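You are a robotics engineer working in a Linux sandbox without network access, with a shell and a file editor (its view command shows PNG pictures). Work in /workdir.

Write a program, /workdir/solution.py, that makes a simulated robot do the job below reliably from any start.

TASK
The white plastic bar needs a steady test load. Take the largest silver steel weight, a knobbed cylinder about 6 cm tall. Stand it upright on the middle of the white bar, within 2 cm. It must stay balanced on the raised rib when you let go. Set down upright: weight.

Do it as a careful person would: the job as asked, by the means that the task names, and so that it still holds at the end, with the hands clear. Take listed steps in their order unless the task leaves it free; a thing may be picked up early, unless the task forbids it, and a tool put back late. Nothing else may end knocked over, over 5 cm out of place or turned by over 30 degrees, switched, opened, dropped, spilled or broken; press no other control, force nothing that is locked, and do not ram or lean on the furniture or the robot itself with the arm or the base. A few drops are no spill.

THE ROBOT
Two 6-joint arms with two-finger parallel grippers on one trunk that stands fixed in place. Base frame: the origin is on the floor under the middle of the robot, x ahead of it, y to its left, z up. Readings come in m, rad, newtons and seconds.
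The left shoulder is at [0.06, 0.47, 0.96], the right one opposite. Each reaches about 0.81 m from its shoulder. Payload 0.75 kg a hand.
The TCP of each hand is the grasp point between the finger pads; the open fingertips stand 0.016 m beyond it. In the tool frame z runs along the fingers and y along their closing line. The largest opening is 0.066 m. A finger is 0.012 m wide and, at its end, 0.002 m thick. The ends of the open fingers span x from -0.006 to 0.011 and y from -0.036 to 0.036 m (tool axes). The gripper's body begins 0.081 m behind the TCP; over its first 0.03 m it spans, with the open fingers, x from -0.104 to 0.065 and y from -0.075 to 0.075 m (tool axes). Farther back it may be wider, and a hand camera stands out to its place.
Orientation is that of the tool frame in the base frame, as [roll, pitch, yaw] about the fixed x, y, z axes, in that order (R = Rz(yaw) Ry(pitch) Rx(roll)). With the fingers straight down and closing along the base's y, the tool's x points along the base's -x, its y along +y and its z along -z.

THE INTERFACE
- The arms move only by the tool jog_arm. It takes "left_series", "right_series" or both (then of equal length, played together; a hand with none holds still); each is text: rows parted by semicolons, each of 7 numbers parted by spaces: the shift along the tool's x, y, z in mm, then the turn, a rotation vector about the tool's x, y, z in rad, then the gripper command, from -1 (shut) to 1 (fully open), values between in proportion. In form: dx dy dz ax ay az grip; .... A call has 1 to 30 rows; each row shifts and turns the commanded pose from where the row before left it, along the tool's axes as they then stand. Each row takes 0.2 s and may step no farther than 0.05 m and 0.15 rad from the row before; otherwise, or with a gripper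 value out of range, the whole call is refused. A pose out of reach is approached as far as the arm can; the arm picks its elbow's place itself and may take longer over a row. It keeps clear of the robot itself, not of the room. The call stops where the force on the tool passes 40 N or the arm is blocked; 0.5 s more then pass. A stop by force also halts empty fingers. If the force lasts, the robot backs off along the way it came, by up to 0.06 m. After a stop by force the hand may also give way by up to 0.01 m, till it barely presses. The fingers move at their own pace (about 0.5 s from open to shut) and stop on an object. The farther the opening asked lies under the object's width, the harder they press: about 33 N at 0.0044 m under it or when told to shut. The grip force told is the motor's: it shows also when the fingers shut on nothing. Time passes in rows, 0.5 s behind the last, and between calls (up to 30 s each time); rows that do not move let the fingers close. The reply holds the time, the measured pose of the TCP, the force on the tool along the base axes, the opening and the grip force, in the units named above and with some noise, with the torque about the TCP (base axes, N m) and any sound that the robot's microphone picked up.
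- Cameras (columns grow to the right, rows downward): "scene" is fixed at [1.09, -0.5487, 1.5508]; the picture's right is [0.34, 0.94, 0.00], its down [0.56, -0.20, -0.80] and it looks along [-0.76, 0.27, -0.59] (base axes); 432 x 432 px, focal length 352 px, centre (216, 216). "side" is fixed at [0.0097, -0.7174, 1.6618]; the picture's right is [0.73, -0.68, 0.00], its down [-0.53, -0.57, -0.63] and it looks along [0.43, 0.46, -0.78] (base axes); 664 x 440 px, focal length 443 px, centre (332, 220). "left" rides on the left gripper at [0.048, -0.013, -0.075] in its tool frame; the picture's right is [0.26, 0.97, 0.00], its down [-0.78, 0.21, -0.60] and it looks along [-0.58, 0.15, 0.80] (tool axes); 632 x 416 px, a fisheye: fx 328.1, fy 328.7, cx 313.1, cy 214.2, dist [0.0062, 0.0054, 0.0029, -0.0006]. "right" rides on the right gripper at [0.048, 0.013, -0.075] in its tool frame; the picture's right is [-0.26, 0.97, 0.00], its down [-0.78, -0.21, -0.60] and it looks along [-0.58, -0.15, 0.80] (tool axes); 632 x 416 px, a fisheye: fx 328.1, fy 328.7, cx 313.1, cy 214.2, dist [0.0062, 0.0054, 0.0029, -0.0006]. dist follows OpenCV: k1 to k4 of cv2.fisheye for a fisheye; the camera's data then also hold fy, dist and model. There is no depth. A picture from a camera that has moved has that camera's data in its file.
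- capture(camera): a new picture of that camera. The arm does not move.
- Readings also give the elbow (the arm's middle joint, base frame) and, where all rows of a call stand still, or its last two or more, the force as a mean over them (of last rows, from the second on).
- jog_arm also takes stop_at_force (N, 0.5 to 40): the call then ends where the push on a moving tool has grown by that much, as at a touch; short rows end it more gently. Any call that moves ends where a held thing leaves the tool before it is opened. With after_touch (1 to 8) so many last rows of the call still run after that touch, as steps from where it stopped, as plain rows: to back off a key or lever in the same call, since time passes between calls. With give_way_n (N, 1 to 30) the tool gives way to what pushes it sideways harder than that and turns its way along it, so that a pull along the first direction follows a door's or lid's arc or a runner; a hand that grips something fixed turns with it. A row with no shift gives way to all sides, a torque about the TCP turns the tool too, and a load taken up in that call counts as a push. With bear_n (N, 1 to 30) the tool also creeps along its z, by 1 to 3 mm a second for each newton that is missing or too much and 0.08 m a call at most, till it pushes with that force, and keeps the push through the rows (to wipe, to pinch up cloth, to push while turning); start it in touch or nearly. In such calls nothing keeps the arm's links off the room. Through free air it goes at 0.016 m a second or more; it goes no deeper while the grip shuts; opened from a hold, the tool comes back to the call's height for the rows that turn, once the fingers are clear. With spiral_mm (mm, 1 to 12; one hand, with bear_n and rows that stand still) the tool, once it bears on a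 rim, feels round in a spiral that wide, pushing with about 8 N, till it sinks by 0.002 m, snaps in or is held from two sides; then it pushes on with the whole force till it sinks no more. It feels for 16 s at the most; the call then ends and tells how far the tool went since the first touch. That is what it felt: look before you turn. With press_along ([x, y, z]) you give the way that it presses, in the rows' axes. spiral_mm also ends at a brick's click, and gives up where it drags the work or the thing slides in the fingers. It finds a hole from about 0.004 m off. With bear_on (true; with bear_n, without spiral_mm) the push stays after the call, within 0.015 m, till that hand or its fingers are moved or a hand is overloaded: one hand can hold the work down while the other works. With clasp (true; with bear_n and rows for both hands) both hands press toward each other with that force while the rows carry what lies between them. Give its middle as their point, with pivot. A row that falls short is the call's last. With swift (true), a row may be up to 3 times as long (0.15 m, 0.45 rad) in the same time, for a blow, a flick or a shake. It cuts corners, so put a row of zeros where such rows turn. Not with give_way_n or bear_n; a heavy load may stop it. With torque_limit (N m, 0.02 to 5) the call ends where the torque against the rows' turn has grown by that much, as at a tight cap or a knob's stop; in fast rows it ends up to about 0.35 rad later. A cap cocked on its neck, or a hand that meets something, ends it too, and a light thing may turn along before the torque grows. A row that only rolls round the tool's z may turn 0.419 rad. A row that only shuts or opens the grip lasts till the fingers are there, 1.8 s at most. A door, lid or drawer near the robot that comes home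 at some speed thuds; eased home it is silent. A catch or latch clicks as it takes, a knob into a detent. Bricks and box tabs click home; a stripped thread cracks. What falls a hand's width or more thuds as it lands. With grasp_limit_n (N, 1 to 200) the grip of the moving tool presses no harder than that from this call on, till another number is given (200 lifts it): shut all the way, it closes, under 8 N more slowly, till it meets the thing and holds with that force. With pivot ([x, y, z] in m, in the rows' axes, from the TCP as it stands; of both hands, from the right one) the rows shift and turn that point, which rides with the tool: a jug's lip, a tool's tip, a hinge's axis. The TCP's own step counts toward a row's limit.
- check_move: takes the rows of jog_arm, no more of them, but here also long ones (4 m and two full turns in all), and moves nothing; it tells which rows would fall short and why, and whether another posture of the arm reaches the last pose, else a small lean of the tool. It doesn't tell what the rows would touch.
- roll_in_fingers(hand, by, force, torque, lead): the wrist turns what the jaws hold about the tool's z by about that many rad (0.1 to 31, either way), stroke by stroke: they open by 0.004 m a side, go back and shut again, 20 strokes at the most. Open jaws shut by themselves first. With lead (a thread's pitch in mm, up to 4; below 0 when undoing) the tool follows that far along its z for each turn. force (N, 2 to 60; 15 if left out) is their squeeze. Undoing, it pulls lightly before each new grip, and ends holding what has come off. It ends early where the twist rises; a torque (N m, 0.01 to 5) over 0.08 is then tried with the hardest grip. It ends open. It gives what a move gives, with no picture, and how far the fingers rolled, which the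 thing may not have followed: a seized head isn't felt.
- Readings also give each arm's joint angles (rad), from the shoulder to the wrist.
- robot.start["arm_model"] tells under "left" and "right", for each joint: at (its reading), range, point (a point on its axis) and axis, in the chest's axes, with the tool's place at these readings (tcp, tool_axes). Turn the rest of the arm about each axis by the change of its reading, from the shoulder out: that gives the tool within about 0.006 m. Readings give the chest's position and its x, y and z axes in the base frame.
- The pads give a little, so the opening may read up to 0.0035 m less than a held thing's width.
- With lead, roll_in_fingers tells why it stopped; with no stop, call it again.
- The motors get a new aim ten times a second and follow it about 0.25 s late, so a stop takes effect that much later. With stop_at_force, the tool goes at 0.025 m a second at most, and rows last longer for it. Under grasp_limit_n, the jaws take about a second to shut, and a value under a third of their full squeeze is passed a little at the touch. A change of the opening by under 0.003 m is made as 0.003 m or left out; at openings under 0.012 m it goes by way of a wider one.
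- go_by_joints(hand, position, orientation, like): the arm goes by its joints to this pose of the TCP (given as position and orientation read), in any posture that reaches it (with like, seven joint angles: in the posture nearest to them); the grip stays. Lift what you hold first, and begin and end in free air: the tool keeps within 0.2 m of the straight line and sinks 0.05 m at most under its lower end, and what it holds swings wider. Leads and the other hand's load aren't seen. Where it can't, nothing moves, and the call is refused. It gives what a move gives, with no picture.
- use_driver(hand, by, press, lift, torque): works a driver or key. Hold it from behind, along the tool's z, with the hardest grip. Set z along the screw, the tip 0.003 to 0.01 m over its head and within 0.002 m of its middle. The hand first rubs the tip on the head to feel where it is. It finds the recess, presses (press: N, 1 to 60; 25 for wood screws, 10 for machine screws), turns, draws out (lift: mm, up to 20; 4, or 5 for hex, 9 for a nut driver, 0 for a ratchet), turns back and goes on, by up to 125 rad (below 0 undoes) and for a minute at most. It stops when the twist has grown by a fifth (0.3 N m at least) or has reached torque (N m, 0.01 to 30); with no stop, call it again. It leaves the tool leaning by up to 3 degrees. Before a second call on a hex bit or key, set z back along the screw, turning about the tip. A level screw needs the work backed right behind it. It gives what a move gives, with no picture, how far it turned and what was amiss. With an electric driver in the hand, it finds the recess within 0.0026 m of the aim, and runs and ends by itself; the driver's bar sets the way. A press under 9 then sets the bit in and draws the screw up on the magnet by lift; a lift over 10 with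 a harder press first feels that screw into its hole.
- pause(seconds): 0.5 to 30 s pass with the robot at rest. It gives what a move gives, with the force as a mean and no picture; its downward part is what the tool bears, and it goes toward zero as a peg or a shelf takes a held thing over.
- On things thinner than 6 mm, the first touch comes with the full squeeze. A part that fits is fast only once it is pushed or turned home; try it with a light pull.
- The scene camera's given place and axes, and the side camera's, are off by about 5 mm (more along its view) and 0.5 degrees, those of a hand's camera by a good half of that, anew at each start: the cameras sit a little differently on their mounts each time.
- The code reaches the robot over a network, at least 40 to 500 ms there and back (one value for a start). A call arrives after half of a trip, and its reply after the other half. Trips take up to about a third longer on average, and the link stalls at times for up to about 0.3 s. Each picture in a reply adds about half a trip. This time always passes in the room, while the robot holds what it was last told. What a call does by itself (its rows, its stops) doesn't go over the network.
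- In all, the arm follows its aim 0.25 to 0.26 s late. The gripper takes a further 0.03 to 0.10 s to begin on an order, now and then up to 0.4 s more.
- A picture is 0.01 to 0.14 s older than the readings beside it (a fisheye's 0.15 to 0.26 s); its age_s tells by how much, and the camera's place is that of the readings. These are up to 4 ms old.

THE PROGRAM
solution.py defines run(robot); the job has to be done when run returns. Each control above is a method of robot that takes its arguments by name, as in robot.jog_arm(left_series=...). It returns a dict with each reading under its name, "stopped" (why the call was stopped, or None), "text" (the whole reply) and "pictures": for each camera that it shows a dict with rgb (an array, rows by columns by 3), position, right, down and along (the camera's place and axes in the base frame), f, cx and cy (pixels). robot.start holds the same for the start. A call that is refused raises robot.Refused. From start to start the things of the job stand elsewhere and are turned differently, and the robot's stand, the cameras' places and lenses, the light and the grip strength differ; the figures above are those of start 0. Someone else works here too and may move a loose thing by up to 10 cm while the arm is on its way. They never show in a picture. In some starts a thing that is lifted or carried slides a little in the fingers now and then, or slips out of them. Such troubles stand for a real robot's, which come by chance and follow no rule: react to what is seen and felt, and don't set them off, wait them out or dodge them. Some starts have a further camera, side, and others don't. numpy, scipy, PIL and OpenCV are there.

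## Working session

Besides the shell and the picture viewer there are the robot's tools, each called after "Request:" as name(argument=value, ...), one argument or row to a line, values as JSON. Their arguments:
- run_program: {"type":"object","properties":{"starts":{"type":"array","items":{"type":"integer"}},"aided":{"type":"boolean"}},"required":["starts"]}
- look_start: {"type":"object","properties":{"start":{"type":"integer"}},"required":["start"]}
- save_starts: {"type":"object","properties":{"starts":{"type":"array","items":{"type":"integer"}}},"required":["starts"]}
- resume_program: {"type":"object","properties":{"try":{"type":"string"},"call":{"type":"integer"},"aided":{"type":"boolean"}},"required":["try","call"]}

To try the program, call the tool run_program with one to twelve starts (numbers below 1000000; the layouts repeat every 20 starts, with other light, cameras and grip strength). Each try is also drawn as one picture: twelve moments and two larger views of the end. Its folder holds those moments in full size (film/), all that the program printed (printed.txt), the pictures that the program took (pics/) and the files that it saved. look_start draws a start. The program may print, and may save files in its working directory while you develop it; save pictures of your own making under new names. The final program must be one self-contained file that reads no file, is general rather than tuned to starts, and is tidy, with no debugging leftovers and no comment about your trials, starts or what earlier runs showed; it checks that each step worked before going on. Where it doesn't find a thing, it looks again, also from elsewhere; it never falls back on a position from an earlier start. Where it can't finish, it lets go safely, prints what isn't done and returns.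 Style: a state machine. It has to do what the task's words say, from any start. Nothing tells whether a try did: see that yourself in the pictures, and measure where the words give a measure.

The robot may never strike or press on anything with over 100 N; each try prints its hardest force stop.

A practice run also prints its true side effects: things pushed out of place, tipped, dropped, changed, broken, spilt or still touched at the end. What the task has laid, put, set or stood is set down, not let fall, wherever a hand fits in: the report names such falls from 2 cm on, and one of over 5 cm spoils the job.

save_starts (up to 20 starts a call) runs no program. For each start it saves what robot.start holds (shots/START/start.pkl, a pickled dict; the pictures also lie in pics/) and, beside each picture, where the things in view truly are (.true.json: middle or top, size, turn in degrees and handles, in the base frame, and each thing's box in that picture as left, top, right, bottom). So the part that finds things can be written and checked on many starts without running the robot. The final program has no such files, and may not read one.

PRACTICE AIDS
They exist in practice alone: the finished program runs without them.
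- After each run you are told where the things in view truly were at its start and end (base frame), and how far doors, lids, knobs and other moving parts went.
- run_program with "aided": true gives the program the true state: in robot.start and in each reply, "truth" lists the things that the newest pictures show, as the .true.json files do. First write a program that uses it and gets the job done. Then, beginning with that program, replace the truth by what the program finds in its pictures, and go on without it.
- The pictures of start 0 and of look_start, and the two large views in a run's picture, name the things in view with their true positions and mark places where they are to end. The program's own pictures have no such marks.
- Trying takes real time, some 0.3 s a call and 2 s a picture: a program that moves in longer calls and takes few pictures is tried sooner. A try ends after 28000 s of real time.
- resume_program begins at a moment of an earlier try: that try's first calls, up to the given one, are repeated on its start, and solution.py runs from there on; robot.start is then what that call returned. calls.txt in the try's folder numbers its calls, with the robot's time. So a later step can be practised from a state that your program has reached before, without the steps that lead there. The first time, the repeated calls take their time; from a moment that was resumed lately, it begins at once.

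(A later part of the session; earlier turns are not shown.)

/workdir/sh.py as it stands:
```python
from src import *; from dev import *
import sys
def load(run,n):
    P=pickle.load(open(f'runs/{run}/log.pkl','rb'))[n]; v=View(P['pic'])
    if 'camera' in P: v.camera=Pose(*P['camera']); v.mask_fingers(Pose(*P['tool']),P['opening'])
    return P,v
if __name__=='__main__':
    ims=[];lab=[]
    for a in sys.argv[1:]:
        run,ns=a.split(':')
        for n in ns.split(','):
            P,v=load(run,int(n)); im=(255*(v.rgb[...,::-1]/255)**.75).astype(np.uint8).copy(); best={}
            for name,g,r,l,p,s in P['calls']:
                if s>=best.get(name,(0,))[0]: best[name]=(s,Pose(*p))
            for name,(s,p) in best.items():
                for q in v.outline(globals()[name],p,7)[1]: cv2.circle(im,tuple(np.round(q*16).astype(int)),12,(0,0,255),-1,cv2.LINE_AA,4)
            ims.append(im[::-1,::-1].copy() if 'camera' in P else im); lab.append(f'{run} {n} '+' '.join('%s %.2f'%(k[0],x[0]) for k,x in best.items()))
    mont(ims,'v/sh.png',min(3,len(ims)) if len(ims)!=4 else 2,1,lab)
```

Request:
run_program(
  starts=[100,101,102,103,104,105,107,108],
)

```text
start 100: the program ran to its end; ended at 137 s after 98 calls; force stops 0; side effects: none; picture: runs/012_start100/film.png
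truly, at the start (base frame, m): 500 g test weight middle [0.53, -0.12, 0.831], turned -90.0 degrees; white bar middle [0.55, 0.08, 0.818], turned -90.0 degrees; meter switch middle [0.663, -0.267, 0.857], turned to 60.0 degrees (shut 0.0, open 60.0); log button middle [0.637, -0.335, 0.852], slid to -0.0 (shut 0.0, open 0.004); tare button middle [0.675, -0.313, 0.852], slid to -0.0 (shut 0.0, open 0.004); plus jog button middle [0.642, 0.273, 0.856], slid to -0.0 (shut 0.0, open 0.004); clear button middle [0.675, -0.357, 0.852], slid to -0.0 (shut 0.0, open 0.004); minus jog button middle [0.642, 0.313, 0.856], slid to -0.0 (shut 0.0, open 0.004); unit dial middle [0.663, -0.403, 0.857], turned to -40.0 degrees (shut -40.0, open 40.0); stop knob middle [0.693, 0.249, 0.879], slid to 0.0 (shut 0.0, open 0.008); sweep button middle [0.642, 0.357, 0.856], slid to -0.0 (shut 0.0, open 0.004); rubber tip middle [0.795, -0.175, 0.937], turned -90.0 degrees; home button middle [0.642, 0.397, 0.856], slid to -0.0 (shut 0.0, open 0.004); touch probe middle [0.795, -0.175, 0.872], turned -90.0 degrees
truly, at the end (base frame, m): 500 g test weight middle [0.551, 0.082, 0.868], turned -69.0 degrees; white bar middle [0.55, 0.08, 0.818], turned -90.0 degrees; unit dial middle [0.663, -0.403, 0.857], turned to -40.0 degrees (shut -40.0, open 40.0); log button middle [0.637, -0.335, 0.852], slid to -0.0 (shut 0.0, open 0.004); 20 g test weight middle [0.64, -0.513, 0.819], turned -90.0 degrees; 50 g test weight middle [0.64, -0.541, 0.822], turned -90.0 degrees; 100 g test weight middle [0.64, -0.575, 0.826], turned -90.0 degrees; plus jog button middle [0.642, 0.273, 0.856], slid to -0.0 (shut 0.0, open 0.004); clear button middle [0.675, -0.357, 0.852], slid to -0.0 (shut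 0.0, open 0.004); 200 g test weight middle [0.64, -0.615, 0.831], turned -90.0 degrees; weight block middle [0.64, -0.569, 0.808], turned -90.0 degrees; tare button middle [0.675, -0.313, 0.852], slid to -0.0 (shut 0.0, open 0.004); meter switch middle [0.663, -0.267, 0.857], turned to 60.0 degrees (shut 0.0, open 60.0); stop knob middle [0.693, 0.249, 0.879], slid to 0.0 (shut 0.0, open 0.008)
truly, parts that move: meter switch turns from 0 (shut) to 60 (open) degrees: 60 at the start, 60 to 60 on the way, 60 at the end; log button slides from 0 (shut) to 4 (open) mm: -0 at the start, -0 to -0 on the way, -0 at the end; tare button slides from 0 (shut) to 4 (open) mm: -0 at the start, -0 to -0 on the way, -0 at the end; plus jog button slides from 0 (shut) to 4 (open) mm: -0 at the start, -0 to -0 on the way, -0 at the end; clear button slides from 0 (shut) to 4 (open) mm: -0 at the start, -0 to -0 on the way, -0 at the end; minus jog button slides from 0 (shut) to 4 (open) mm: -0 at the start, -0 to -0 on the way, -0 at the end; unit dial turns from -40 (shut) to 40 (open) degrees: -40 at the start, -40 to -40 on the way, -40 at the end; stop knob slides from 0 (shut) to 8 (open) mm: 0 at the start, 0 to 0 on the way, 0 at the end
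The weight stands on the middle of the rib.
survey plan(r45/-12 relay) approach grasp carry set_aside plan(l50/-12) approach grasp carry align lower release check

start 101: the program ran to its end; ended at 89 s after 54 calls; force stops 0; side effects: none; picture: runs/012_start101/film.png
truly, at the start (base frame, m): 500 g test weight middle [0.43, -0.12, 0.831], turned -90.0 degrees; white bar middle [0.45, 0.08, 0.818], turned -90.0 degrees; plus jog button middle [0.542, 0.273, 0.856], slid to -0.0 (shut 0.0, open 0.004); stop knob middle [0.593, 0.249, 0.879], slid to 0.0 (shut 0.0, open 0.008); minus jog button middle [0.542, 0.313, 0.856], slid to -0.0 (shut 0.0, open 0.004); meter switch middle [0.563, -0.267, 0.857], turned to 60.0 degrees (shut 0.0, open 60.0); sweep button middle [0.542, 0.357, 0.856], slid to -0.0 (shut 0.0, open 0.004); log button middle [0.537, -0.335, 0.852], slid to -0.0 (shut 0.0, open 0.004); tare button middle [0.575, -0.313, 0.852], slid to -0.0 (shut 0.0, open 0.004); angle dial middle [0.631, 0.307, 0.861], turned to 120.0 degrees (shut -120.0, open 120.0); turntable middle [0.704, 0.0, 0.909], turned to 90.0 degrees (shut 0.0, open 90.0); home button middle [0.542, 0.397, 0.856], slid to -0.0 (shut 0.0, open 0.004); force plate middle [0.722, 0.0, 0.937], slid to -0.0 (shut 0.0, open 0.0); speed dial middle [0.589, 0.373, 0.861], turned to 40.0 degrees (shut -40.0, open 40.0); clear button middle [0.575, -0.357, 0.852], slid to -0.0 (shut 0.0, open 0.004); rubber tip middle [0.695, -0.175, 0.937], turned -90.0 degrees
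truly, at the end (base frame, m): 500 g test weight middle [0.452, 0.08, 0.868], turned -78.0 degrees; white bar middle [0.45, 0.08, 0.818], turned -90.0 degrees; go button middle [0.542, 0.437, 0.856], slid to -0.0 (shut 0.0, open 0.004); home button middle [0.542, 0.397, 0.856], slid to -0.0 (shut 0.0, open 0.004); sweep button middle [0.542, 0.357, 0.856], slid to -0.0 (shut 0.0, open 0.004); drive switch middle [0.589, 0.433, 0.861], turned to 60.0 degrees (shut 0.0, open 60.0); unit dial middle [0.563, -0.403, 0.857], turned to -40.0 degrees (shut -40.0, open 40.0); minus jog button middle [0.542, 0.313, 0.856], slid to -0.0 (shut 0.0, open 0.004); speed dial middle [0.589, 0.373, 0.861], turned to 40.0 degrees (shut -40.0, open 40.0); log button middle [0.537, -0.335, 0.852], slid to -0.0 (shut 0.0, open 0.004); 20 g test weight middle [0.54, -0.513, 0.819], turned -90.0 degrees; 50 g test weight middle [0.54, -0.541, 0.822], turned -90.0 degrees; clear button middle [0.575, -0.357, 0.852], slid to -0.0 (shut 0.0, open 0.004); 100 g test weight middle [0.54, -0.575, 0.826], turned -90.0 degrees; thin bar middle [0.55, 0.585, 0.818], turned -87.0 degrees; plus jog button middle [0.542, 0.273, 0.856], slid to -0.0 (shut 0.0, open 0.004)
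truly, parts that move: plus jog button slides from 0 (shut) to 4 (open) mm: -0 at the start, -0 to -0 on the way, -0 at the end; stop knob slides from 0 (shut) to 8 (open) mm: 0 at the start, 0 to 0 on the way, 0 at the end; minus jog button slides from 0 (shut) to 4 (open) mm: -0 at the start, -0 to -0 on the way, -0 at the end; meter switch turns from 0 (shut) to 60 (open) degrees: 60 at the start, 60 to 60 on the way, 60 at the end; sweep button slides from 0 (shut) to 4 (open) mm: -0 at the start, -0 to -0 on the way, -0 at the end; log button slides from 0 (shut) to 4 (open) mm: -0 at the start, -0 to -0 on the way, -0 at the end; tare button slides from 0 (shut) to 4 (open) mm: -0 at the start, -0 to -0 on the way, -0 at the end; angle dial turns from -120 (shut) to 120 (open) degrees: 120 at the start, 120 to 120 on the way, 120 at the end
The weight stands on the middle of the rib.
survey plan(r50/-12) approach grasp carry align lower release check

start 102: the program ran to its end; ended at 87 s after 60 calls; force stops 0; side effects: none; picture: runs/012_start102/film.png
truly, at the start (base frame, m): 500 g test weight middle [0.43, -0.12, 0.831], turned -90.0 degrees; white bar middle [0.45, 0.08, 0.818], turned -90.0 degrees; plus jog button middle [0.542, 0.273, 0.856], slid to -0.0 (shut 0.0, open 0.004); stop knob middle [0.593, 0.249, 0.879], slid to 0.0 (shut 0.0, open 0.008); minus jog button middle [0.542, 0.313, 0.856], slid to -0.0 (shut 0.0, open 0.004); meter switch middle [0.563, -0.267, 0.857], turned to 60.0 degrees (shut 0.0, open 60.0); sweep button middle [0.542, 0.357, 0.856], slid to -0.0 (shut 0.0, open 0.004); log button middle [0.537, -0.335, 0.852], slid to -0.0 (shut 0.0, open 0.004); tare button middle [0.575, -0.313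, 0.852], slid to -0.0 (shut 0.0, open 0.004); home button middle [0.542, 0.397, 0.856], slid to -0.0 (shut 0.0, open 0.004); angle dial middle [0.631, 0.307, 0.861], turned to 120.0 degrees (shut -120.0, open 120.0); speed dial middle [0.589, 0.373, 0.861], turned to 40.0 degrees (shut -40.0, open 40.0); clear button middle [0.575, -0.357, 0.852], slid to -0.0 (shut 0.0, open 0.004); turntable middle [0.704, 0.0, 0.909], turned to 90.0 degrees (shut 0.0, open 90.0); rubber tip middle [0.695, -0.175, 0.937], turned -90.0 degrees; go button middle [0.542, 0.437, 0.856], slid to -0.0 (shut 0.0, open 0.004)
truly, at the end (base frame, m): 500 g test weight middle [0.45, 0.08, 0.868], turned -78.0 degrees; white bar middle [0.45, 0.08, 0.818], turned -90.0 degrees; go button middle [0.542, 0.437, 0.856], slid to -0.0 (shut 0.0, open 0.004); home button middle [0.542, 0.397, 0.856], slid to -0.0 (shut 0.0, open 0.004); sweep button middle [0.542, 0.357, 0.856], slid to -0.0 (shut 0.0, open 0.004); unit dial middle [0.563, -0.403, 0.857], turned to -40.0 degrees (shut -40.0, open 40.0); drive switch middle [0.589, 0.433, 0.861], turned to 60.0 degrees (shut 0.0, open 60.0); minus jog button middle [0.542, 0.313, 0.856], slid to -0.0 (shut 0.0, open 0.004); speed dial middle [0.589, 0.373, 0.861], turned to 40.0 degrees (shut -40.0, open 40.0); 20 g test weight middle [0.54, -0.513, 0.819], turned -90.0 degrees; 50 g test weight middle [0.54, -0.541, 0.822], turned -90.0 degrees; 100 g test weight middle [0.54, -0.575, 0.826], turned -90.0 degrees; thin bar middle [0.55, 0.585, 0.818], turned -87.0 degrees; plus jog button middle [0.542, 0.273, 0.856], slid to -0.0 (shut 0.0, open 0.004); 200 g test weight middle [0.54, -0.615, 0.831], turned -90.0 degrees; weight block middle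 [0.54, -0.569, 0.808], turned -90.0 degrees
truly, parts that move: plus jog button slides from 0 (shut) to 4 (open) mm: -0 at the start, -0 to -0 on the way, -0 at the end; stop knob slides from 0 (shut) to 8 (open) mm: 0 at the start, 0 to 0 on the way, 0 at the end; minus jog button slides from 0 (shut) to 4 (open) mm: -0 at the start, -0 to -0 on the way, -0 at the end; meter switch turns from 0 (shut) to 60 (open) degrees: 60 at the start, 60 to 60 on the way, 60 at the end; sweep button slides from 0 (shut) to 4 (open) mm: -0 at the start, -0 to -0 on the way, -0 at the end; log button slides from 0 (shut) to 4 (open) mm: -0 at the start, -0 to -0 on the way, -0 at the end; tare button slides from 0 (shut) to 4 (open) mm: -0 at the start, -0 to -0 on the way, -0 at the end; home button slides from 0 (shut) to 4 (open) mm: -0 at the start, -0 to -0 on the way, -0 at the end
The weight stands on the middle of the rib.
survey plan(r50/12) approach grasp carry align lower release check

start 103: the program ran to its end; ended at 192 s after 100 calls; force stops 0; side effects: none; picture: runs/012_start103/film.png
truly, at the start (base frame, m): 500 g test weight middle [0.43, -0.12, 0.831], turned -90.0 degrees; white bar middle [0.45, 0.08, 0.818], turned -90.0 degrees; meter switch middle [0.563, -0.267, 0.857], turned to 60.0 degrees (shut 0.0, open 60.0); log button middle [0.537, -0.335, 0.852], slid to -0.0 (shut 0.0, open 0.004); tare button middle [0.575, -0.313, 0.852], slid to -0.0 (shut 0.0, open 0.004); plus jog button middle [0.542, 0.273, 0.856], slid to -0.0 (shut 0.0, open 0.004); clear button middle [0.575, -0.357, 0.852], slid to -0.0 (shut 0.0, open 0.004); rubber tip middle [0.695, -0.175, 0.937], turned -90.0 degrees; unit dial middle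 [0.563, -0.403, 0.857], turned to -40.0 degrees (shut -40.0, open 40.0); stop knob middle [0.593, 0.249, 0.879], slid to 0.0 (shut 0.0, open 0.008); minus jog button middle [0.542, 0.313, 0.856], slid to -0.0 (shut 0.0, open 0.004); sweep button middle [0.542, 0.357, 0.856], slid to -0.0 (shut 0.0, open 0.004); touch probe middle [0.695, -0.175, 0.872], turned -90.0 degrees
truly, at the end (base frame, m): 500 g test weight middle [0.45, 0.08, 0.868], turned -61.0 degrees; white bar middle [0.45, 0.08, 0.818], turned -90.0 degrees; go button middle [0.542, 0.437, 0.856], slid to -0.0 (shut 0.0, open 0.004); home button middle [0.542, 0.397, 0.856], slid to -0.0 (shut 0.0, open 0.004); sweep button middle [0.542, 0.357, 0.856], slid to -0.0 (shut 0.0, open 0.004); drive switch middle [0.589, 0.433, 0.861], turned to 60.0 degrees (shut 0.0, open 60.0); minus jog button middle [0.542, 0.313, 0.856], slid to -0.0 (shut 0.0, open 0.004); speed dial middle [0.589, 0.373, 0.861], turned to 40.0 degrees (shut -40.0, open 40.0); thin bar middle [0.55, 0.585, 0.818], turned -87.0 degrees; plus jog button middle [0.542, 0.273, 0.856], slid to -0.0 (shut 0.0, open 0.004); stop knob middle [0.593, 0.249, 0.879], slid to 0.0 (shut 0.0, open 0.008); angle dial middle [0.631, 0.307, 0.861], turned to 120.0 degrees (shut -120.0, open 120.0); broad block middle [0.655, 0.59, 0.818], turned -94.0 degrees; unit dial middle [0.563, -0.403, 0.857], turned to -40.0 degrees (shut -40.0, open 40.0); log button middle [0.537, -0.335, 0.852], slid to -0.0 (shut 0.0, open 0.004); round bar middle [0.555, 0.745, 0.818], turned -96.0 degrees
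truly, parts that move: meter switch turns from 0 (shut) to 60 (open) degrees: 60 at the start, 60 to 60 on the way, 60 at the end; log button slides from 0 (shut) to 4 (open) mm: -0 at the start, -0 to -0 on the way, -0 at the end; tare button slides from 0 (shut) to 4 (open) mm: -0 at the start, -0 to -0 on the way, -0 at the end; plus jog button slides from 0 (shut) to 4 (open) mm: -0 at the start, -0 to -0 on the way, -0 at the end; clear button slides from 0 (shut) to 4 (open) mm: -0 at the start, -0 to -0 on the way, -0 at the end; unit dial turns from -40 (shut) to 40 (open) degrees: -40 at the start, -40 to -40 on the way, -40 at the end; stop knob slides from 0 (shut) to 8 (open) mm: 0 at the start, 0 to 0 on the way, 0 at the end; minus jog button slides from 0 (shut) to 4 (open) mm: -0 at the start, -0 to -0 on the way, -0 at the end
Hindered while trying to see that the weight stays on the rib: a pose is out of reach
Hindered while trying to see that the weight stays on the rib: a pose is out of reach
Hindered while trying to see that the weight stays on the rib: a pose is out of reach
Hindered while trying to get the hand clear: a pose is out of reach
Hindered while trying to get the hand clear: a pose is out of reach
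Hindered while trying to get the hand clear: a pose is out of reach
Hindered while trying to get the hand clear: a pose is out of reach
Hindered while trying to get the hand clear: a pose is out of reach
Hindered while trying to get the hand clear: a pose is out of reach
Not done: the weight is not known to stand on the rib. Failed to get the hand clear.
survey plan(r50/-12) approach recover survey plan(r50/-12) approach recover survey plan(r50/12) approach grasp carry align lower release check recover check recover check recover recover recover recover recover recover give_up

start 104: the program ran to its end; ended at 84 s after 52 calls; force stops 0; side effects: none; picture: runs/012_start104/film.png
truly, at the start (base frame, m): 500 g test weight middle [0.43, -0.12, 0.831], turned -90.0 degrees; white bar middle [0.45, 0.08, 0.818], turned -90.0 degrees; plus jog button middle [0.542, 0.273, 0.856], slid to -0.0 (shut 0.0, open 0.004); stop knob middle [0.593, 0.249, 0.879], slid to 0.0 (shut 0.0, open 0.008); minus jog button middle [0.542, 0.313, 0.856], slid to -0.0 (shut 0.0, open 0.004); meter switch middle [0.563, -0.267, 0.857], turned to 60.0 degrees (shut 0.0, open 60.0); log button middle [0.537, -0.335, 0.852], slid to -0.0 (shut 0.0, open 0.004); sweep button middle [0.542, 0.357, 0.856], slid to -0.0 (shut 0.0, open 0.004); tare button middle [0.575, -0.313, 0.852], slid to -0.0 (shut 0.0, open 0.004); home button middle [0.542, 0.397, 0.856], slid to -0.0 (shut 0.0, open 0.004); angle dial middle [0.631, 0.307, 0.861], turned to 120.0 degrees (shut -120.0, open 120.0); clear button middle [0.575, -0.357, 0.852], slid to -0.0 (shut 0.0, open 0.004); speed dial middle [0.589, 0.373, 0.861], turned to 40.0 degrees (shut -40.0, open 40.0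); rubber tip middle [0.695, -0.175, 0.937], turned -90.0 degrees; unit dial middle [0.563, -0.403, 0.857], turned to -40.0 degrees (shut -40.0, open 40.0); turntable middle [0.704, 0.0, 0.909], turned to 90.0 degrees (shut 0.0, open 90.0)
truly, at the end (base frame, m): 500 g test weight middle [0.451, 0.08, 0.868], turned -78.0 degrees; white bar middle [0.45, 0.08, 0.818], turned -90.0 degrees; go button middle [0.542, 0.437, 0.856], slid to -0.0 (shut 0.0, open 0.004); home button middle [0.542, 0.397, 0.856], slid to -0.0 (shut 0.0, open 0.004); sweep button middle [0.542, 0.357, 0.856], slid to -0.0 (shut 0.0, open 0.004); unit dial middle [0.563, -0.403, 0.857], turned to -40.0 degrees (shut -40.0, open 40.0); minus jog button middle [0.542, 0.313, 0.856], slid to -0.0 (shut 0.0, open 0.004); speed dial middle [0.589, 0.373, 0.861], turned to 40.0 degrees (shut -40.0, open 40.0); 20 g test weight middle [0.54, -0.513, 0.819], turned -90.0 degrees; 50 g test weight middle [0.54, -0.541, 0.822], turned -90.0 degrees; 100 g test weight middle [0.54, -0.575, 0.826], turned -90.0 degrees; clear button middle [0.575, -0.357, 0.852], slid to -0.0 (shut 0.0, open 0.004); thin bar middle [0.55, 0.585, 0.818], turned -87.0 degrees; plus jog button middle [0.542, 0.273, 0.856], slid to -0.0 (shut 0.0, open 0.004); 200 g test weight middle [0.54, -0.615, 0.831], turned -90.0 degrees; weight block middle [0.54, -0.569, 0.808], turned -90.0 degrees
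truly, parts that move: plus jog button slides from 0 (shut) to 4 (open) mm: -0 at the start, -0 to -0 on the way, -0 at the end; stop knob slides from 0 (shut) to 8 (open) mm: 0 at the start, 0 to 0 on the way, 0 at the end; minus jog button slides from 0 (shut) to 4 (open) mm: -0 at the start, -0 to -0 on the way, -0 at the end; meter switch turns from 0 (shut) to 60 (open) degrees: 60 at the start, 60 to 60 on the way, 60 at the end; log button slides from 0 (shut) to 4 (open) mm: -0 at the start, -0 to -0 on the way, -0 at the end; sweep button slides from 0 (shut) to 4 (open) mm: -0 at the start, -0 to -0 on the way, -0 at the end; tare button slides from 0 (shut) to 4 (open) mm: -0 at the start, -0 to -0 on the way, -0 at the end; home button slides from 0 (shut) to 4 (open) mm: -0 at the start, -0 to -0 on the way, -0 at the end
The weight stands on the middle of the rib.
survey plan(r50/-12) approach grasp carry align lower release check

start 105: the program ran to its end; ended at 183 s after 112 calls; force stops 0; side effects: none; picture: runs/012_start105/film.png
truly, at the start (base frame, m): 500 g test weight middle [0.43, -0.17, 0.831], turned -90.0 degrees; white bar middle [0.45, 0.03, 0.818], turned -90.0 degrees; plus jog button middle [0.542, 0.223, 0.856], slid to -0.0 (shut 0.0, open 0.004); stop knob middle [0.593, 0.199, 0.879], slid to 0.0 (shut 0.0, open 0.008); minus jog button middle [0.542, 0.263, 0.856], slid to -0.0 (shut 0.0, open 0.004); meter switch middle [0.563, -0.317, 0.857], turned to 60.0 degrees (shut 0.0, open 60.0); sweep button middle [0.542, 0.307, 0.856], slid to -0.0 (shut 0.0, open 0.004); log button middle [0.537, -0.385, 0.852], slid to -0.0 (shut 0.0, open 0.004); tare button middle [0.575, -0.363, 0.852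], slid to -0.0 (shut 0.0, open 0.004); home button middle [0.542, 0.347, 0.856], slid to -0.0 (shut 0.0, open 0.004); angle dial middle [0.631, 0.257, 0.861], turned to 120.0 degrees (shut -120.0, open 120.0); speed dial middle [0.589, 0.323, 0.861], turned to 40.0 degrees (shut -40.0, open 40.0); clear button middle [0.575, -0.407, 0.852], slid to -0.0 (shut 0.0, open 0.004); rubber tip middle [0.695, -0.225, 0.937], turned -90.0 degrees
truly, at the end (base frame, m): 500 g test weight middle [0.449, 0.03, 0.868], turned -86.0 degrees; white bar middle [0.45, 0.03, 0.818], turned -90.0 degrees; go button middle [0.542, 0.387, 0.856], slid to -0.0 (shut 0.0, open 0.004); home button middle [0.542, 0.347, 0.856], slid to -0.0 (shut 0.0, open 0.004); log button middle [0.537, -0.385, 0.852], slid to -0.0 (shut 0.0, open 0.004); unit dial middle [0.563, -0.453, 0.857], turned to -40.0 degrees (shut -40.0, open 40.0); drive switch middle [0.589, 0.383, 0.861], turned to 60.0 degrees (shut 0.0, open 60.0); thin bar middle [0.55, 0.535, 0.818], turned -87.0 degrees; sweep button middle [0.542, 0.307, 0.856], slid to -0.0 (shut 0.0, open 0.004); clear button middle [0.575, -0.407, 0.852], slid to -0.0 (shut 0.0, open 0.004); tare button middle [0.575, -0.363, 0.852], slid to -0.0 (shut 0.0, open 0.004); 20 g test weight middle [0.54, -0.563, 0.819], turned -90.0 degrees; speed dial middle [0.589, 0.323, 0.861], turned to 40.0 degrees (shut -40.0, open 40.0); meter switch middle [0.563, -0.317, 0.857], turned to 60.0 degrees (shut 0.0, open 60.0); 50 g test weight middle [0.54, -0.591, 0.822], turned -90.0 degrees; minus jog button middle [0.542, 0.263, 0.856], slid to -0.0 (shut 0.0, open 0.004)
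truly, parts that move: plus jog button slides from 0 (shut) to 4 (open) mm: -0 at the start, -0 to -0 on the way, -0 at the end; stop knob slides from 0 (shut) to 8 (open) mm: 0 at the start, 0 to 0 on the way, 0 at the end; minus jog button slides from 0 (shut) to 4 (open) mm: -0 at the start, -0 to -0 on the way, -0 at the end; meter switch turns from 0 (shut) to 60 (open) degrees: 60 at the start, 60 to 60 on the way, 60 at the end; sweep button slides from 0 (shut) to 4 (open) mm: -0 at the start, -0 to -0 on the way, -0 at the end; log button slides from 0 (shut) to 4 (open) mm: -0 at the start, -0 to -0 on the way, -0 at the end; tare button slides from 0 (shut) to 4 (open) mm: -0 at the start, -0 to -0 on the way, -0 at the end; home button slides from 0 (shut) to 4 (open) mm: -0 at the start, -0 to -0 on the way, -0 at the end
Hindered while trying to carry the weight: stopped in row 1 (right hand): the held thing left the tool; the commanded pose is now the measured one
Hindered while trying to bring the fingers round the weight: a pose is out of reach
Hindered while trying to bring the fingers round the weight: a pose is out of reach
Hindered while trying to get the hand clear: a pose is out of reach
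Hindered while trying to get the hand clear: a pose is out of reach
Hindered while trying to get the hand clear: a pose is out of reach
Hindered while trying to get the hand clear: a pose is out of reach
Hindered while trying to get the hand clear: a pose is out of reach
The weight stands on the middle of the rib.
survey plan(r50/12) approach grasp carry recover survey plan(r50/-12) approach recover survey plan(r50/12) approach recover survey plan(r50/-12) approach recover recover recover recover recover recover survey plan(r50/-12) approach grasp carry align lower release check

start 107: the program ran to its end; ended at 129 s after 56 calls; force stops 0; side effects: weight tipped; weight was dropped, not set down; picture: runs/012_start107/film.png
truly, at the start (base frame, m): 500 g test weight middle [0.48, -0.07, 0.831], turned -90.0 degrees; white bar middle [0.5, 0.13, 0.818], turned -90.0 degrees; meter switch middle [0.613, -0.217, 0.857], turned to 60.0 degrees (shut 0.0, open 60.0); log button middle [0.587, -0.285, 0.852], slid to -0.0 (shut 0.0, open 0.004); plus jog button middle [0.592, 0.323, 0.856], slid to -0.0 (shut 0.0, open 0.004); tare button middle [0.625, -0.263, 0.852], slid to -0.0 (shut 0.0, open 0.004); stop knob middle [0.643, 0.299, 0.879], slid to 0.0 (shut 0.0, open 0.008); clear button middle [0.625, -0.307, 0.852], slid to -0.0 (shut 0.0, open 0.004); minus jog button middle [0.592, 0.363, 0.856], slid to -0.0 (shut 0.0, open 0.004); unit dial middle [0.613, -0.353, 0.857], turned to -40.0 degrees (shut -40.0, open 40.0); sweep button middle [0.592, 0.407, 0.856], slid to -0.0 (shut 0.0, open 0.004); rubber tip middle [0.745, -0.125, 0.937], turned -90.0 degrees; home button middle [0.592, 0.447, 0.856], slid to -0.0 (shut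 0.0, open 0.004); touch probe middle [0.745, -0.125, 0.872], turned -90.0 degrees; angle dial middle [0.681, 0.357, 0.861], turned to 120.0 degrees (shut -120.0, open 120.0); turntable middle [0.754, 0.05, 0.909], turned to 90.0 degrees (shut 0.0, open 90.0)
truly, at the end (base frame, m): 500 g test weight middle [0.436, -0.107, 0.819], turned -49.0 degrees; white bar middle [0.5, 0.13, 0.818], turned -90.0 degrees; 200 g test weight middle [0.59, -0.565, 0.831], turned -90.0 degrees; go button middle [0.592, 0.487, 0.856], slid to -0.0 (shut 0.0, open 0.004); 100 g test weight middle [0.59, -0.525, 0.826], turned -90.0 degrees; thin bar middle [0.6, 0.635, 0.818], turned -87.0 degrees; home button middle [0.592, 0.447, 0.856], slid to -0.0 (shut 0.0, open 0.004); 50 g test weight middle [0.59, -0.491, 0.822], turned -90.0 degrees; weight block middle [0.59, -0.519, 0.808], turned -90.0 degrees; 20 g test weight middle [0.59, -0.463, 0.819], turned -90.0 degrees; drive switch middle [0.639, 0.483, 0.861], turned to 60.0 degrees (shut 0.0, open 60.0); sweep button middle [0.592, 0.407, 0.856], slid to -0.0 (shut 0.0, open 0.004); round bar middle [0.605, 0.795, 0.818], turned -96.0 degrees; speed dial middle [0.639, 0.423, 0.861], turned to 40.0 degrees (shut -40.0, open 40.0); minus jog button middle [0.592, 0.363, 0.856], slid to -0.0 (shut 0.0, open 0.004); unit dial middle [0.613, -0.353, 0.857], turned to -40.0 degrees (shut -40.0, open 40.0)
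truly, parts that move: meter switch turns from 0 (shut) to 60 (open) degrees: 60 at the start, 60 to 60 on the way, 60 at the end; log button slides from 0 (shut) to 4 (open) mm: -0 at the start, -0 to -0 on the way, -0 at the end; plus jog button slides from 0 (shut) to 4 (open) mm: -0 at the start, -0 to -0 on the way, -0 at the end; tare button slides from 0 (shut) to 4 (open) mm: -0 at the start, -0 to -0 on the way, -0 at the end; stop knob slides from 0 (shut) to 8 (open) mm: 0 at the start, 0 to 0 on the way, 0 at the end; clear button slides from 0 (shut) to 4 (open) mm: -0 at the start, -0 to -0 on the way, -0 at the end; minus jog button slides from 0 (shut) to 4 (open) mm: -0 at the start, -0 to -0 on the way, -0 at the end; unit dial turns from -40 (shut) to 40 (open) degrees: -40 at the start, -40 to -40 on the way, -40 at the end
Hindered while trying to carry the weight: stopped in row 4 (right hand): the held thing left the tool; the commanded pose is now the measured one
The weight or the bar is not to be found.
Not done: the weight is not known to stand on the rib. Failed to find the weight and the bar.
survey plan(r40/0 relay) approach grasp carry recover survey give_up

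start 108: the program ran to its end; ended at 123 s after 74 calls; force stops 2, the hardest at 40 N; side effects: weight is still touched; picture: runs/012_start108/film.png
truly, at the start (base frame, m): 500 g test weight middle [0.48, -0.07, 0.831], turned -90.0 degrees; white bar middle [0.5, 0.13, 0.818], turned -90.0 degrees; meter switch middle [0.613, -0.217, 0.857], turned to 60.0 degrees (shut 0.0, open 60.0); log button middle [0.587, -0.285, 0.852], slid to -0.0 (shut 0.0, open 0.004); plus jog button middle [0.592, 0.323, 0.856], slid to -0.0 (shut 0.0, open 0.004); tare button middle [0.625, -0.263, 0.852], slid to -0.0 (shut 0.0, open 0.004); minus jog button middle [0.592, 0.363, 0.856], slid to -0.0 (shut 0.0, open 0.004); stop knob middle [0.643, 0.299, 0.879], slid to 0.0 (shut 0.0, open 0.008); clear button middle [0.625, -0.307, 0.852], slid to -0.0 (shut 0.0, open 0.004); unit dial middle [0.613, -0.353, 0.857], turned to -40.0 degrees (shut -40.0, open 40.0); rubber tip middle [0.745, -0.125, 0.937], turned -90.0 degrees; touch probe middle [0.745, -0.125, 0.872], turned -90.0 degrees; angle dial middle [0.681, 0.357, 0.861], turned to 120.0 degrees (shut -120.0, open 120.0)
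truly, at the end (base frame, m): 500 g test weight middle [0.471, -0.074, 0.836], turned -86.0 degrees; white bar middle [0.5, 0.13, 0.818], turned -90.0 degrees; meter switch middle [0.613, -0.217, 0.857], turned to 60.0 degrees (shut 0.0, open 60.0); tare button middle [0.625, -0.263, 0.852], slid to -0.0 (shut 0.0, open 0.004); log button middle [0.587, -0.285, 0.852], slid to -0.0 (shut 0.0, open 0.004); touch probe middle [0.745, -0.125, 0.872], turned -90.0 degrees; probe stand middle [0.745, -0.125, 0.827], turned -90.0 degrees; rubber tip middle [0.745, -0.125, 0.937], turned -90.0 degrees; turntable middle [0.754, 0.05, 0.909], turned to 90.0 degrees (shut 0.0, open 90.0); clear button middle [0.625, -0.307, 0.852], slid to -0.0 (shut 0.0, open 0.004); force plate middle [0.772, 0.05, 0.937], slid to -0.0 (shut 0.0, open 0.0); unit dial middle [0.613, -0.353, 0.857], turned to -40.0 degrees (shut -40.0, open 40.0); minus jog button middle [0.592, 0.363, 0.856], slid to -0.0 (shut 0.0, open 0.004); plus jog button middle [0.592, 0.323, 0.856], slid to -0.0 (shut 0.0, open 0.004); stop knob middle [0.643, 0.299, 0.879], slid to 0.0 (shut 0.0, open 0.008); thin bar middle [0.6, 0.635, 0.818], turned -87.0 degrees
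truly, parts that move: meter switch turns from 0 (shut) to 60 (open) degrees: 60 at the start, 60 to 60 on the way, 60 at the end; log button slides from 0 (shut) to 4 (open) mm: -0 at the start, -0 to -0 on the way, -0 at the end; plus jog button slides from 0 (shut) to 4 (open) mm: -0 at the start, -0 to -0 on the way, -0 at the end; tare button slides from 0 (shut) to 4 (open) mm: -0 at the start, -0 to -0 on the way, -0 at the end; minus jog button slides from 0 (shut) to 4 (open) mm: -0 at the start, -0 to -0 on the way, -0 at the end; stop knob slides from 0 (shut) to 8 (open) mm: 0 at the start, 0 to 0 on the way, 0 at the end; clear button slides from 0 (shut) to 4 (open) mm: -0 at the start, -0 to -0 on the way, -0 at the end; unit dial turns from -40 (shut) to 40 (open) degrees: -40 at the start, -40 to -40 on the way, -40 at the end
Hindered while trying to stand the weight on the bench: stopped in row 3 (right hand): the force on the tool passed its limit at 40 N (the readings are from after the stop); the commanded pose is now the measured one
Hindered while putting the weight down: stopped in row 2 (right hand): the force on the tool passed its limit at 40 N (the readings are from after the stop); the commanded pose is now the measured one
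Not done: the weight is not known to stand on the rib. Failed to carry the weight.
survey plan(r40/0 relay) approach grasp carry recover carry recover carry set_aside recover carry recover carry recover carry recover carry recover carry recover carry recover carry recover set_aside give_up
```

```bash
cd /workdir && grep -E 'move|STATE|!!' runs/012_start103/out.txt | tail -42 | sed -E 's/miss.*rot/rot/; s/F \[.*\] w/w/; s/, /,/g' | cut -c1-230 | head -32
```

```text
  move r t 142.8 at [0.469,0.072,0.88] rot [0.4,0.1,0.9] st 0.532 bend 24 w 0.0367 j [-2.24,-0.41,2.17]
STATE lower -> State.RELEASE 
  move r t 149.4 at [0.468,0.068,0.877] rot [-1.1,1.7,0.1] st 0.533 bend 25 w 0.0659 j [-2.33,-0.44,2.27]
  move r t 150.9 at [0.469,0.069,0.902] rot [-1.2,1.7,0.1] st 0.537 bend 28 w 0.0659 j [-2.41,-0.49,2.37]
  move r t 153.6 at [0.446,0.017,0.943] rot [-0.5,1.3,0.4] st 0.490 bend 27 w 0.0659 j [-2.27,-0.47,2.19]
STATE release -> State.CHECK 
  move r t 159.5 at [0.447,0.015,0.999] rot [-0.4,1.8,-0.0] st 0.505 bend 33 w 0.0659 j [-2.47,-0.58,2.43]
  !! right hand out of reach,approached as far as the arm can: row 18 (row 18: joint 6 at its end (1 is at the shoulder); short by 0.009 m and 0.035 rad)
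  move r t 164.0 at [0.431,-0.39,1.078] rot [4.8,-17.2,12.4] st 0.455 bend 78 w 0.0659 j [-2.98,-1.36,3.05]
STATE check -> None 
  move r t 165.6 at [0.428,-0.392,1.097] rot [2.0,-5.3,-3.6] st 0.468 bend 82 w 0.0659 j [-2.99,-1.44,3.06]
  move r t 168.3 at [0.375,-0.414,1.134] rot [2.1,-6.2,-3.8] st 0.457 bend 89 w 0.0659 j [-2.98,-1.55,3.03]
STATE recover -> State.CHECK 
  move r t 173.4 at [0.37,-0.414,1.158] rot [2.1,-6.5,-4.2] st 0.473 bend 93 w 0.0659 j [-2.98,-1.62,3.05]
  !! right hand out of reach,approached as far as the arm can: row 2 (row 2: joint 6 at its end (1 is at the shoulder); short by 0.016 m and 0.07 rad)
  move r t 175.8 at [0.369,-0.423,1.15] rot [2.2,-12.6,10.1] st 0.469 bend 93 w 0.0659 j [-2.99,-1.62,3.06]
STATE check -> None 
  move r t 177.2 at [0.368,-0.424,1.17] rot [-0.6,-2.2,-3.5] st 0.485 bend 97 w 0.0659 j [-2.99,-1.69,3.06]
  move r t 179.9 at [0.316,-0.439,1.199] rot [-0.7,-1.8,-4.0] st 0.484 bend 104 w 0.0659 j [-2.97,-1.82,3.04]
STATE recover -> State.CHECK 
  !! right hand out of reach,approached as far as the arm can: row 2 (row 2: joint 6 at its end (1 is at the shoulder); short by 0.017 m and 0.052 rad)
  move r t 185.1 at [0.322,-0.446,1.171] rot [1.8,-9.8,6.6] st 0.466 bend 101 w 0.0659 j [-2.99,-1.76,3.06]
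STATE check -> None 
  !! right hand out of reach,approached as far as the arm can: row 2 (row 2: joint 5,6 at its end (1 is at the shoulder); short by 0.008 m and 0.0 rad)
  move r t 186.4 at [0.322,-0.448,1.185] rot [-0.8,-1.9,-4.0] st 0.478 bend 103 w 0.0659 j [-2.99,-1.8,3.06]
STATE recover -> None 
  !! right hand out of reach,approached as far as the arm can: row 1 (row 1: joint 5,6 at its end (1 is at the shoulder); short by 0.007 m and 0.0 rad)
  move r t 187.6 at [0.323,-0.448,1.19] rot [-0.6,-1.9,-4.0] st 0.483 bend 104 w 0.0659 j [-2.99,-1.82,3.06]
STATE recover -> None 
  !! right hand out of reach,approached as far as the arm can: row 1 (row 1: joint 5,6 at its end (1 is at the shoulder); short by 0.011 m and 0.0 rad)
  move r t 188.8 at [0.323,-0.448,1.191] rot [-0.6,-1.9,-3.9] st 0.484 bend 105 w 0.0659 j [-2.99,-1.83,3.06]
STATE recover -> None 
```

```bash
cd /workdir && python3 lg.py 012_start108 16 60 | cut -c1-200 | grep -v seek
```

```text
16 STATE plan -> State.APPROACH right pitch 40 swerve 0 stop [0.431 0.004 0.802]
17 grip 0.066 -> 0.0659 0.1
18 r [0.413,-0.135,0.911] miss[1,3,8] lead[-1,-3,-8] rot[1,-1,0] F[2,4,7] | p6c10 W.70~8
19 r [0.449,-0.1,0.884] miss[-2,-2,-4] lead[2,-0,-4] rot[-0,0,0] F[-13,-10,0] | p7c12 W.68~1
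20 r [0.45,-0.098,0.887] miss[-0,-2,-2] lead[2,1,-2] rot[0,0,0] F[-11,-9,2] | p8c14 W.71~0
21 r [0.464,-0.084,0.864] miss[1,-1,0] lead[1,2,-2] rot[-0,0,-0] F[-10,-12,3] | p9c16 W.65~1
22 r [0.472,-0.075,0.846] miss[0,0,0] lead[0,2,-3] rot[-0,0,-0] F[-11,-12,4] | p10c18 W.67~0
23 r [0.478,-0.068,0.834] miss[-1,-0,-0] lead[1,2,-3] rot[-0,0,-0] F[-11,-11,5] | p11c20 W.62~0
24 STATE approach -> State.GRASP
25 grip 0.0 -> 0.0373 29.3 | p12c22 W.57~1 h[0,-1,1]
26 STATE grasp -> State.CARRY
27 r [0.476,-0.07,0.867] miss[-2,-3,-24] lead[3,4,21] rot[-1,1,-0] F[0,-1,-12]
28 r [0.475,-0.071,0.88] miss[-1,-1,-11] lead[4,5,32] rot[-2,2,-0] F[-1,-2,-15]
29 r [0.475,-0.071,0.892] miss[0,0,0] lead[4,5,32] rot[-2,2,-0] F[0,-2,-16] | p13c26 W.38~5 W.37~8 W.35~26
30 STATE carry -> State.RECOVER
31  | p14c27 W.34~4 W.41~7 W.35~24 h[-10,-2,3]
32 STATE recover -> State.CARRY
33  | p15c28 W.38~1 W.38~1 W.37~1
34 STATE carry -> State.RECOVER
35  | p16c29 W.39~2 W.39~1 W.39~1 h[-13,-2,3]
36 STATE recover -> State.CARRY
37  | p17c30 W.40~2 W.37~1 W.37~0 h[-12,-1,1]
38 r [0.428,0.003,0.907] miss[3,1,27] lead[1,4,5] rot[-1,0,-0] F[-11,-16,-5] | p18c32 W.40~3 W.37~9 W.34~13 h[-7,-2,1]
39 STATE carry -> State.SET_ASIDE
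40 r [0.43,0.006,0.898] miss[2,3,6] lead[-0,1,-1] rot[-1,-0,-0] F[2,2,2]
41 r [0.43,0.006,0.882] miss[-0,-0,-1] lead[-0,1,0] rot[-1,0,-0] F[2,2,2]
42 r [0.43,0.007,0.87] miss[0,1,2] lead[-1,0,-2] rot[-1,-0,-0] F[2,1,3]
43 r [0.433,0.011,0.868] miss[2,4,14] lead[-3,-3,-16] rot[1,-1,-0] F[2,2,10]
44 r [0.435,0.014,0.866] miss[2,4,12] lead[-5,-7,-28] rot[2,-2,-0] F[-2,-1,17]
45 r [0.438,0.018,0.862] miss[2,3,11] lead[-8,-10,-39] rot[3,-3,-0] F[-4,-3,22]
46 r [0.439,0.021,0.86] miss[2,3,13] lead[-10,-13,-52] rot[4,-4,-0] F[-7,-7,27]
47 r [0.442,0.024,0.855] miss[3,3,10] lead[-13,-17,-63] rot[6,-4,-1] F[-12,-14,32]
48 !! stopped in row 3 (right hand): the force on the tool passed its limit at 40 N (the readings are from after the stop); the commanded pose is now the measured one
49 r [0.444,0.026,0.854] miss[1,2,12] lead[0,0,0] rot[6,-5,-1] F[-0,-1,-0]
50 STATE set_aside -> None
51 r [0.439,0.019,0.854] miss[-4,-7,-32] lead[4,7,32] rot[-3,2,-0] F[-3,-1,-15]
52 r [0.44,0.02,0.883] miss[1,1,-3] lead[4,6,34] rot[-3,2,-0] F[1,-2,-17] | p19c44 W.32~8 W.33~9 W.30~19
53 STATE recover -> State.CARRY
54 r [0.441,0.021,0.915] miss[1,1,0] lead[3,5,34] rot[-3,2,-0] F[0,-0,-16] | p20c46 W.28~7 W.33~9 W.35~22
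55 STATE carry -> State.RECOVER
56  | p21c47
57 STATE recover -> State.CARRY
58  | p22c48 W.28~6 W.31~12 W.32~19
59 STATE carry -> State.RECOVER
```

```bash
cd /workdir && export OMP_NUM_THREADS=1; python3 sh.py 012_start108:12,13,18,19; grep -E 'move r' runs/012_start103/out.txt | sed -E 's/ t [0-9.]* / /; s/miss.*st /st /; s/F \[.*\] w [0-9.]*//; s/, /,/g' | head -22 | cut -c1-120
```

```text
  move r at [0.338,-0.164,0.907] st 0.276 bend 19  j [-1.95,0.33,2.24]
  move r at [0.336,-0.17,0.916] st 0.279 bend 18  j [-1.68,0.31,1.96]
  move r at [0.336,-0.17,0.931] st 0.284 bend 18  j [-1.49,0.31,1.75]
  move r at [0.288,-0.198,0.969] st 0.255 bend 25  j [-1.16,0.43,1.48]
  move r at [0.341,-0.177,0.902] st 0.270 bend 19  j [-1.94,0.34,2.24]
  move r at [0.358,-0.198,0.899] st 0.270 bend 18  j [-1.89,0.32,2.28]
  move r at [0.41,-0.17,0.887] st 0.319 bend 12  j [-2.17,0.21,2.44]
  move r at [0.409,-0.172,0.896] st 0.324 bend 10  j [-1.77,0.18,2.04]
  move r at [0.409,-0.172,0.91] st 0.327 bend 10  j [-1.48,0.17,1.74]
  move r at [0.359,-0.196,0.949] st 0.288 bend 13  j [-1.16,0.23,1.46]
  move r at [0.344,-0.27,0.914] st 0.228 bend 25  j [-1.51,-0.43,1.21]
  move r at [0.356,-0.291,0.911] st 0.208 bend 25  j [-1.12,-0.43,0.87]
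  move r at [0.398,-0.252,0.889] st 0.261 bend 23  j [-1.05,-0.41,0.82]
  move r at [0.398,-0.247,0.891] st 0.265 bend 24  j [-1.09,-0.42,0.84]
  move r at [0.41,-0.234,0.868] st 0.277 bend 26  j [-0.92,-0.45,0.67]
  move r at [0.416,-0.224,0.851] st 0.285 bend 27  j [-0.81,-0.47,0.58]
  move r at [0.424,-0.214,0.838] st 0.295 bend 28  j [-0.72,-0.48,0.5]
  move r at [0.419,-0.216,0.874] st 0.300 bend 21  j [-1.09,-0.36,0.89]
  move r at [0.42,-0.216,0.895] st 0.304 bend 19  j [-1.28,-0.34,1.09]
  move r at [0.426,-0.129,0.908] st 0.361 bend 18  j [-1.48,-0.31,1.31]
  move r at [0.428,-0.041,0.898] st 0.422 bend 17  j [-1.74,-0.3,1.61]
  move r at [0.433,0.045,0.889] st 0.492 bend 20  j [-2.17,-0.34,2.05]
```

View /workdir/v/sh.png

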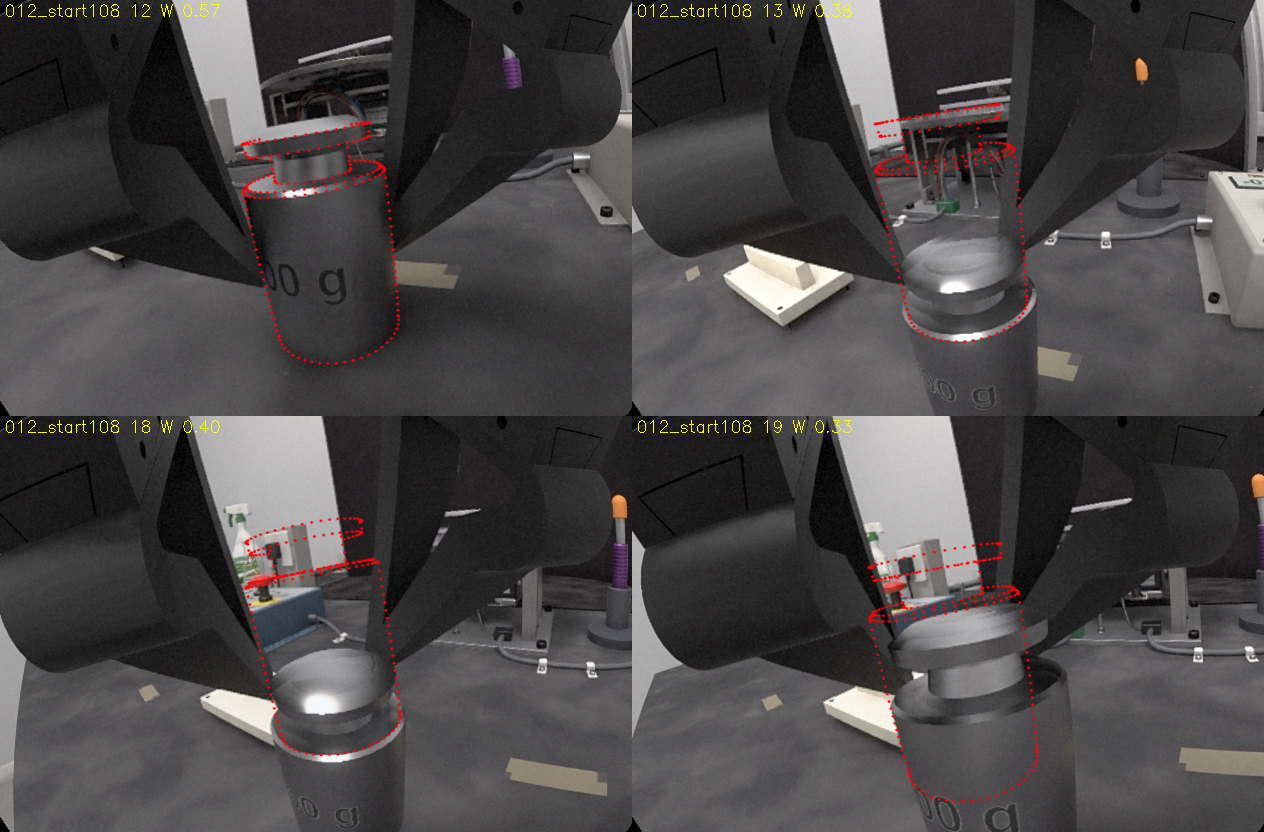

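```bash
cd /workdir && grep -E 'move r' runs/012_start108/out.txt | sed -n '7,22p' | grep -o ' w [0-9.]*' | tr '\n' ' '; echo; sed -n '78,86p' runs/012_start103/calls.txt | cut -c1-110; python3 - <<'E'
import pickle
s=pickle.load(open('shots/3/start.pkl','rb'))
print(s['arm_model']['right']['range']); print([k for k in s if k not in('pictures','arm_model','text')])
E
cat > test_gbj.py <<'E'
import numpy as np
from scipy.spatial.transform import Rotation
def run(robot):
    s=robot.start
    print(s['right_position'],s['right_orientation'],s['right_joint angles'],s['clock'])
    r=robot.go_by_joints(hand='right',position=[0.33,-0.2,1.08],orientation=[np.pi,0,np.pi+0.78],like=[-0.785,0.054,0,1.709,0,1.417,-0.785])
    print(r['text'][:900])
    r=robot.jog_arm(right_series='0 0 0 0 0 0 1;0 0 0 0 0 0 1')
    print(r['right_position'],r['right_orientation'],r['right_joint angles'],r['clock'])
    r=robot.jog_arm(right_series='20 0 0 0 0 0 1;20 0 0 0 0 0 1')
    print(r['right_position'],r['right_orientation'],r['right_joint angles'],r['clock'])
    r=robot.jog_arm(right_series='-20 0 0 0 0 0 1;-20 0 0 0 0 0 1')
    print(r['right_position'],r['right_orientation'],r['right_joint angles'],r['clock'])
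    print(robot.check_move(right_series='0 0 50 0 0 0 1;0 0 0 0 0 3.2 1')['text'][:700])
E
cp test_gbj.py solution.py
```

```text
 w 0.0312  w 0.031  w 0.031  w 0.0304  w 0.0304  w 0.0304  w 0.0304  w 0.0302  w 0.0288  w 0.028  w 0.0275  w 0.0264  w 0.0259  w 0.0259  w 0.0258  w 0.0258 
78 153.6 s jog_arm
79 156.5 s pause
80 156.9 s capture
81 159.5 s jog_arm
82 164.0 s jog_arm
83 165.6 s jog_arm
84 168.3 s jog_arm
85 171.2 s pause
86 171.6 s capture
[[-3.05433, 3.05433], [-1.81514, 1.22173], [0.0, 0.0], [0.03491, 3.10669], [-3.05433, 3.05433], [-1.8326, 2.19911], [-3.05433, 3.05433]]
['stopped', 'clock', 'left_position', 'left_orientation', 'left_contact_force', 'left_ft_torque', 'left_grip_width', 'left_grip_force', 'left_joint angles', 'left_elbow', 'right_position', 'right_orientation', 'right_contact_force', 'right_ft_torque', 'right_grip_width', 'right_grip_force', 'right_joint angles', 'right_elbow', 'chest position', 'chest axes']
```

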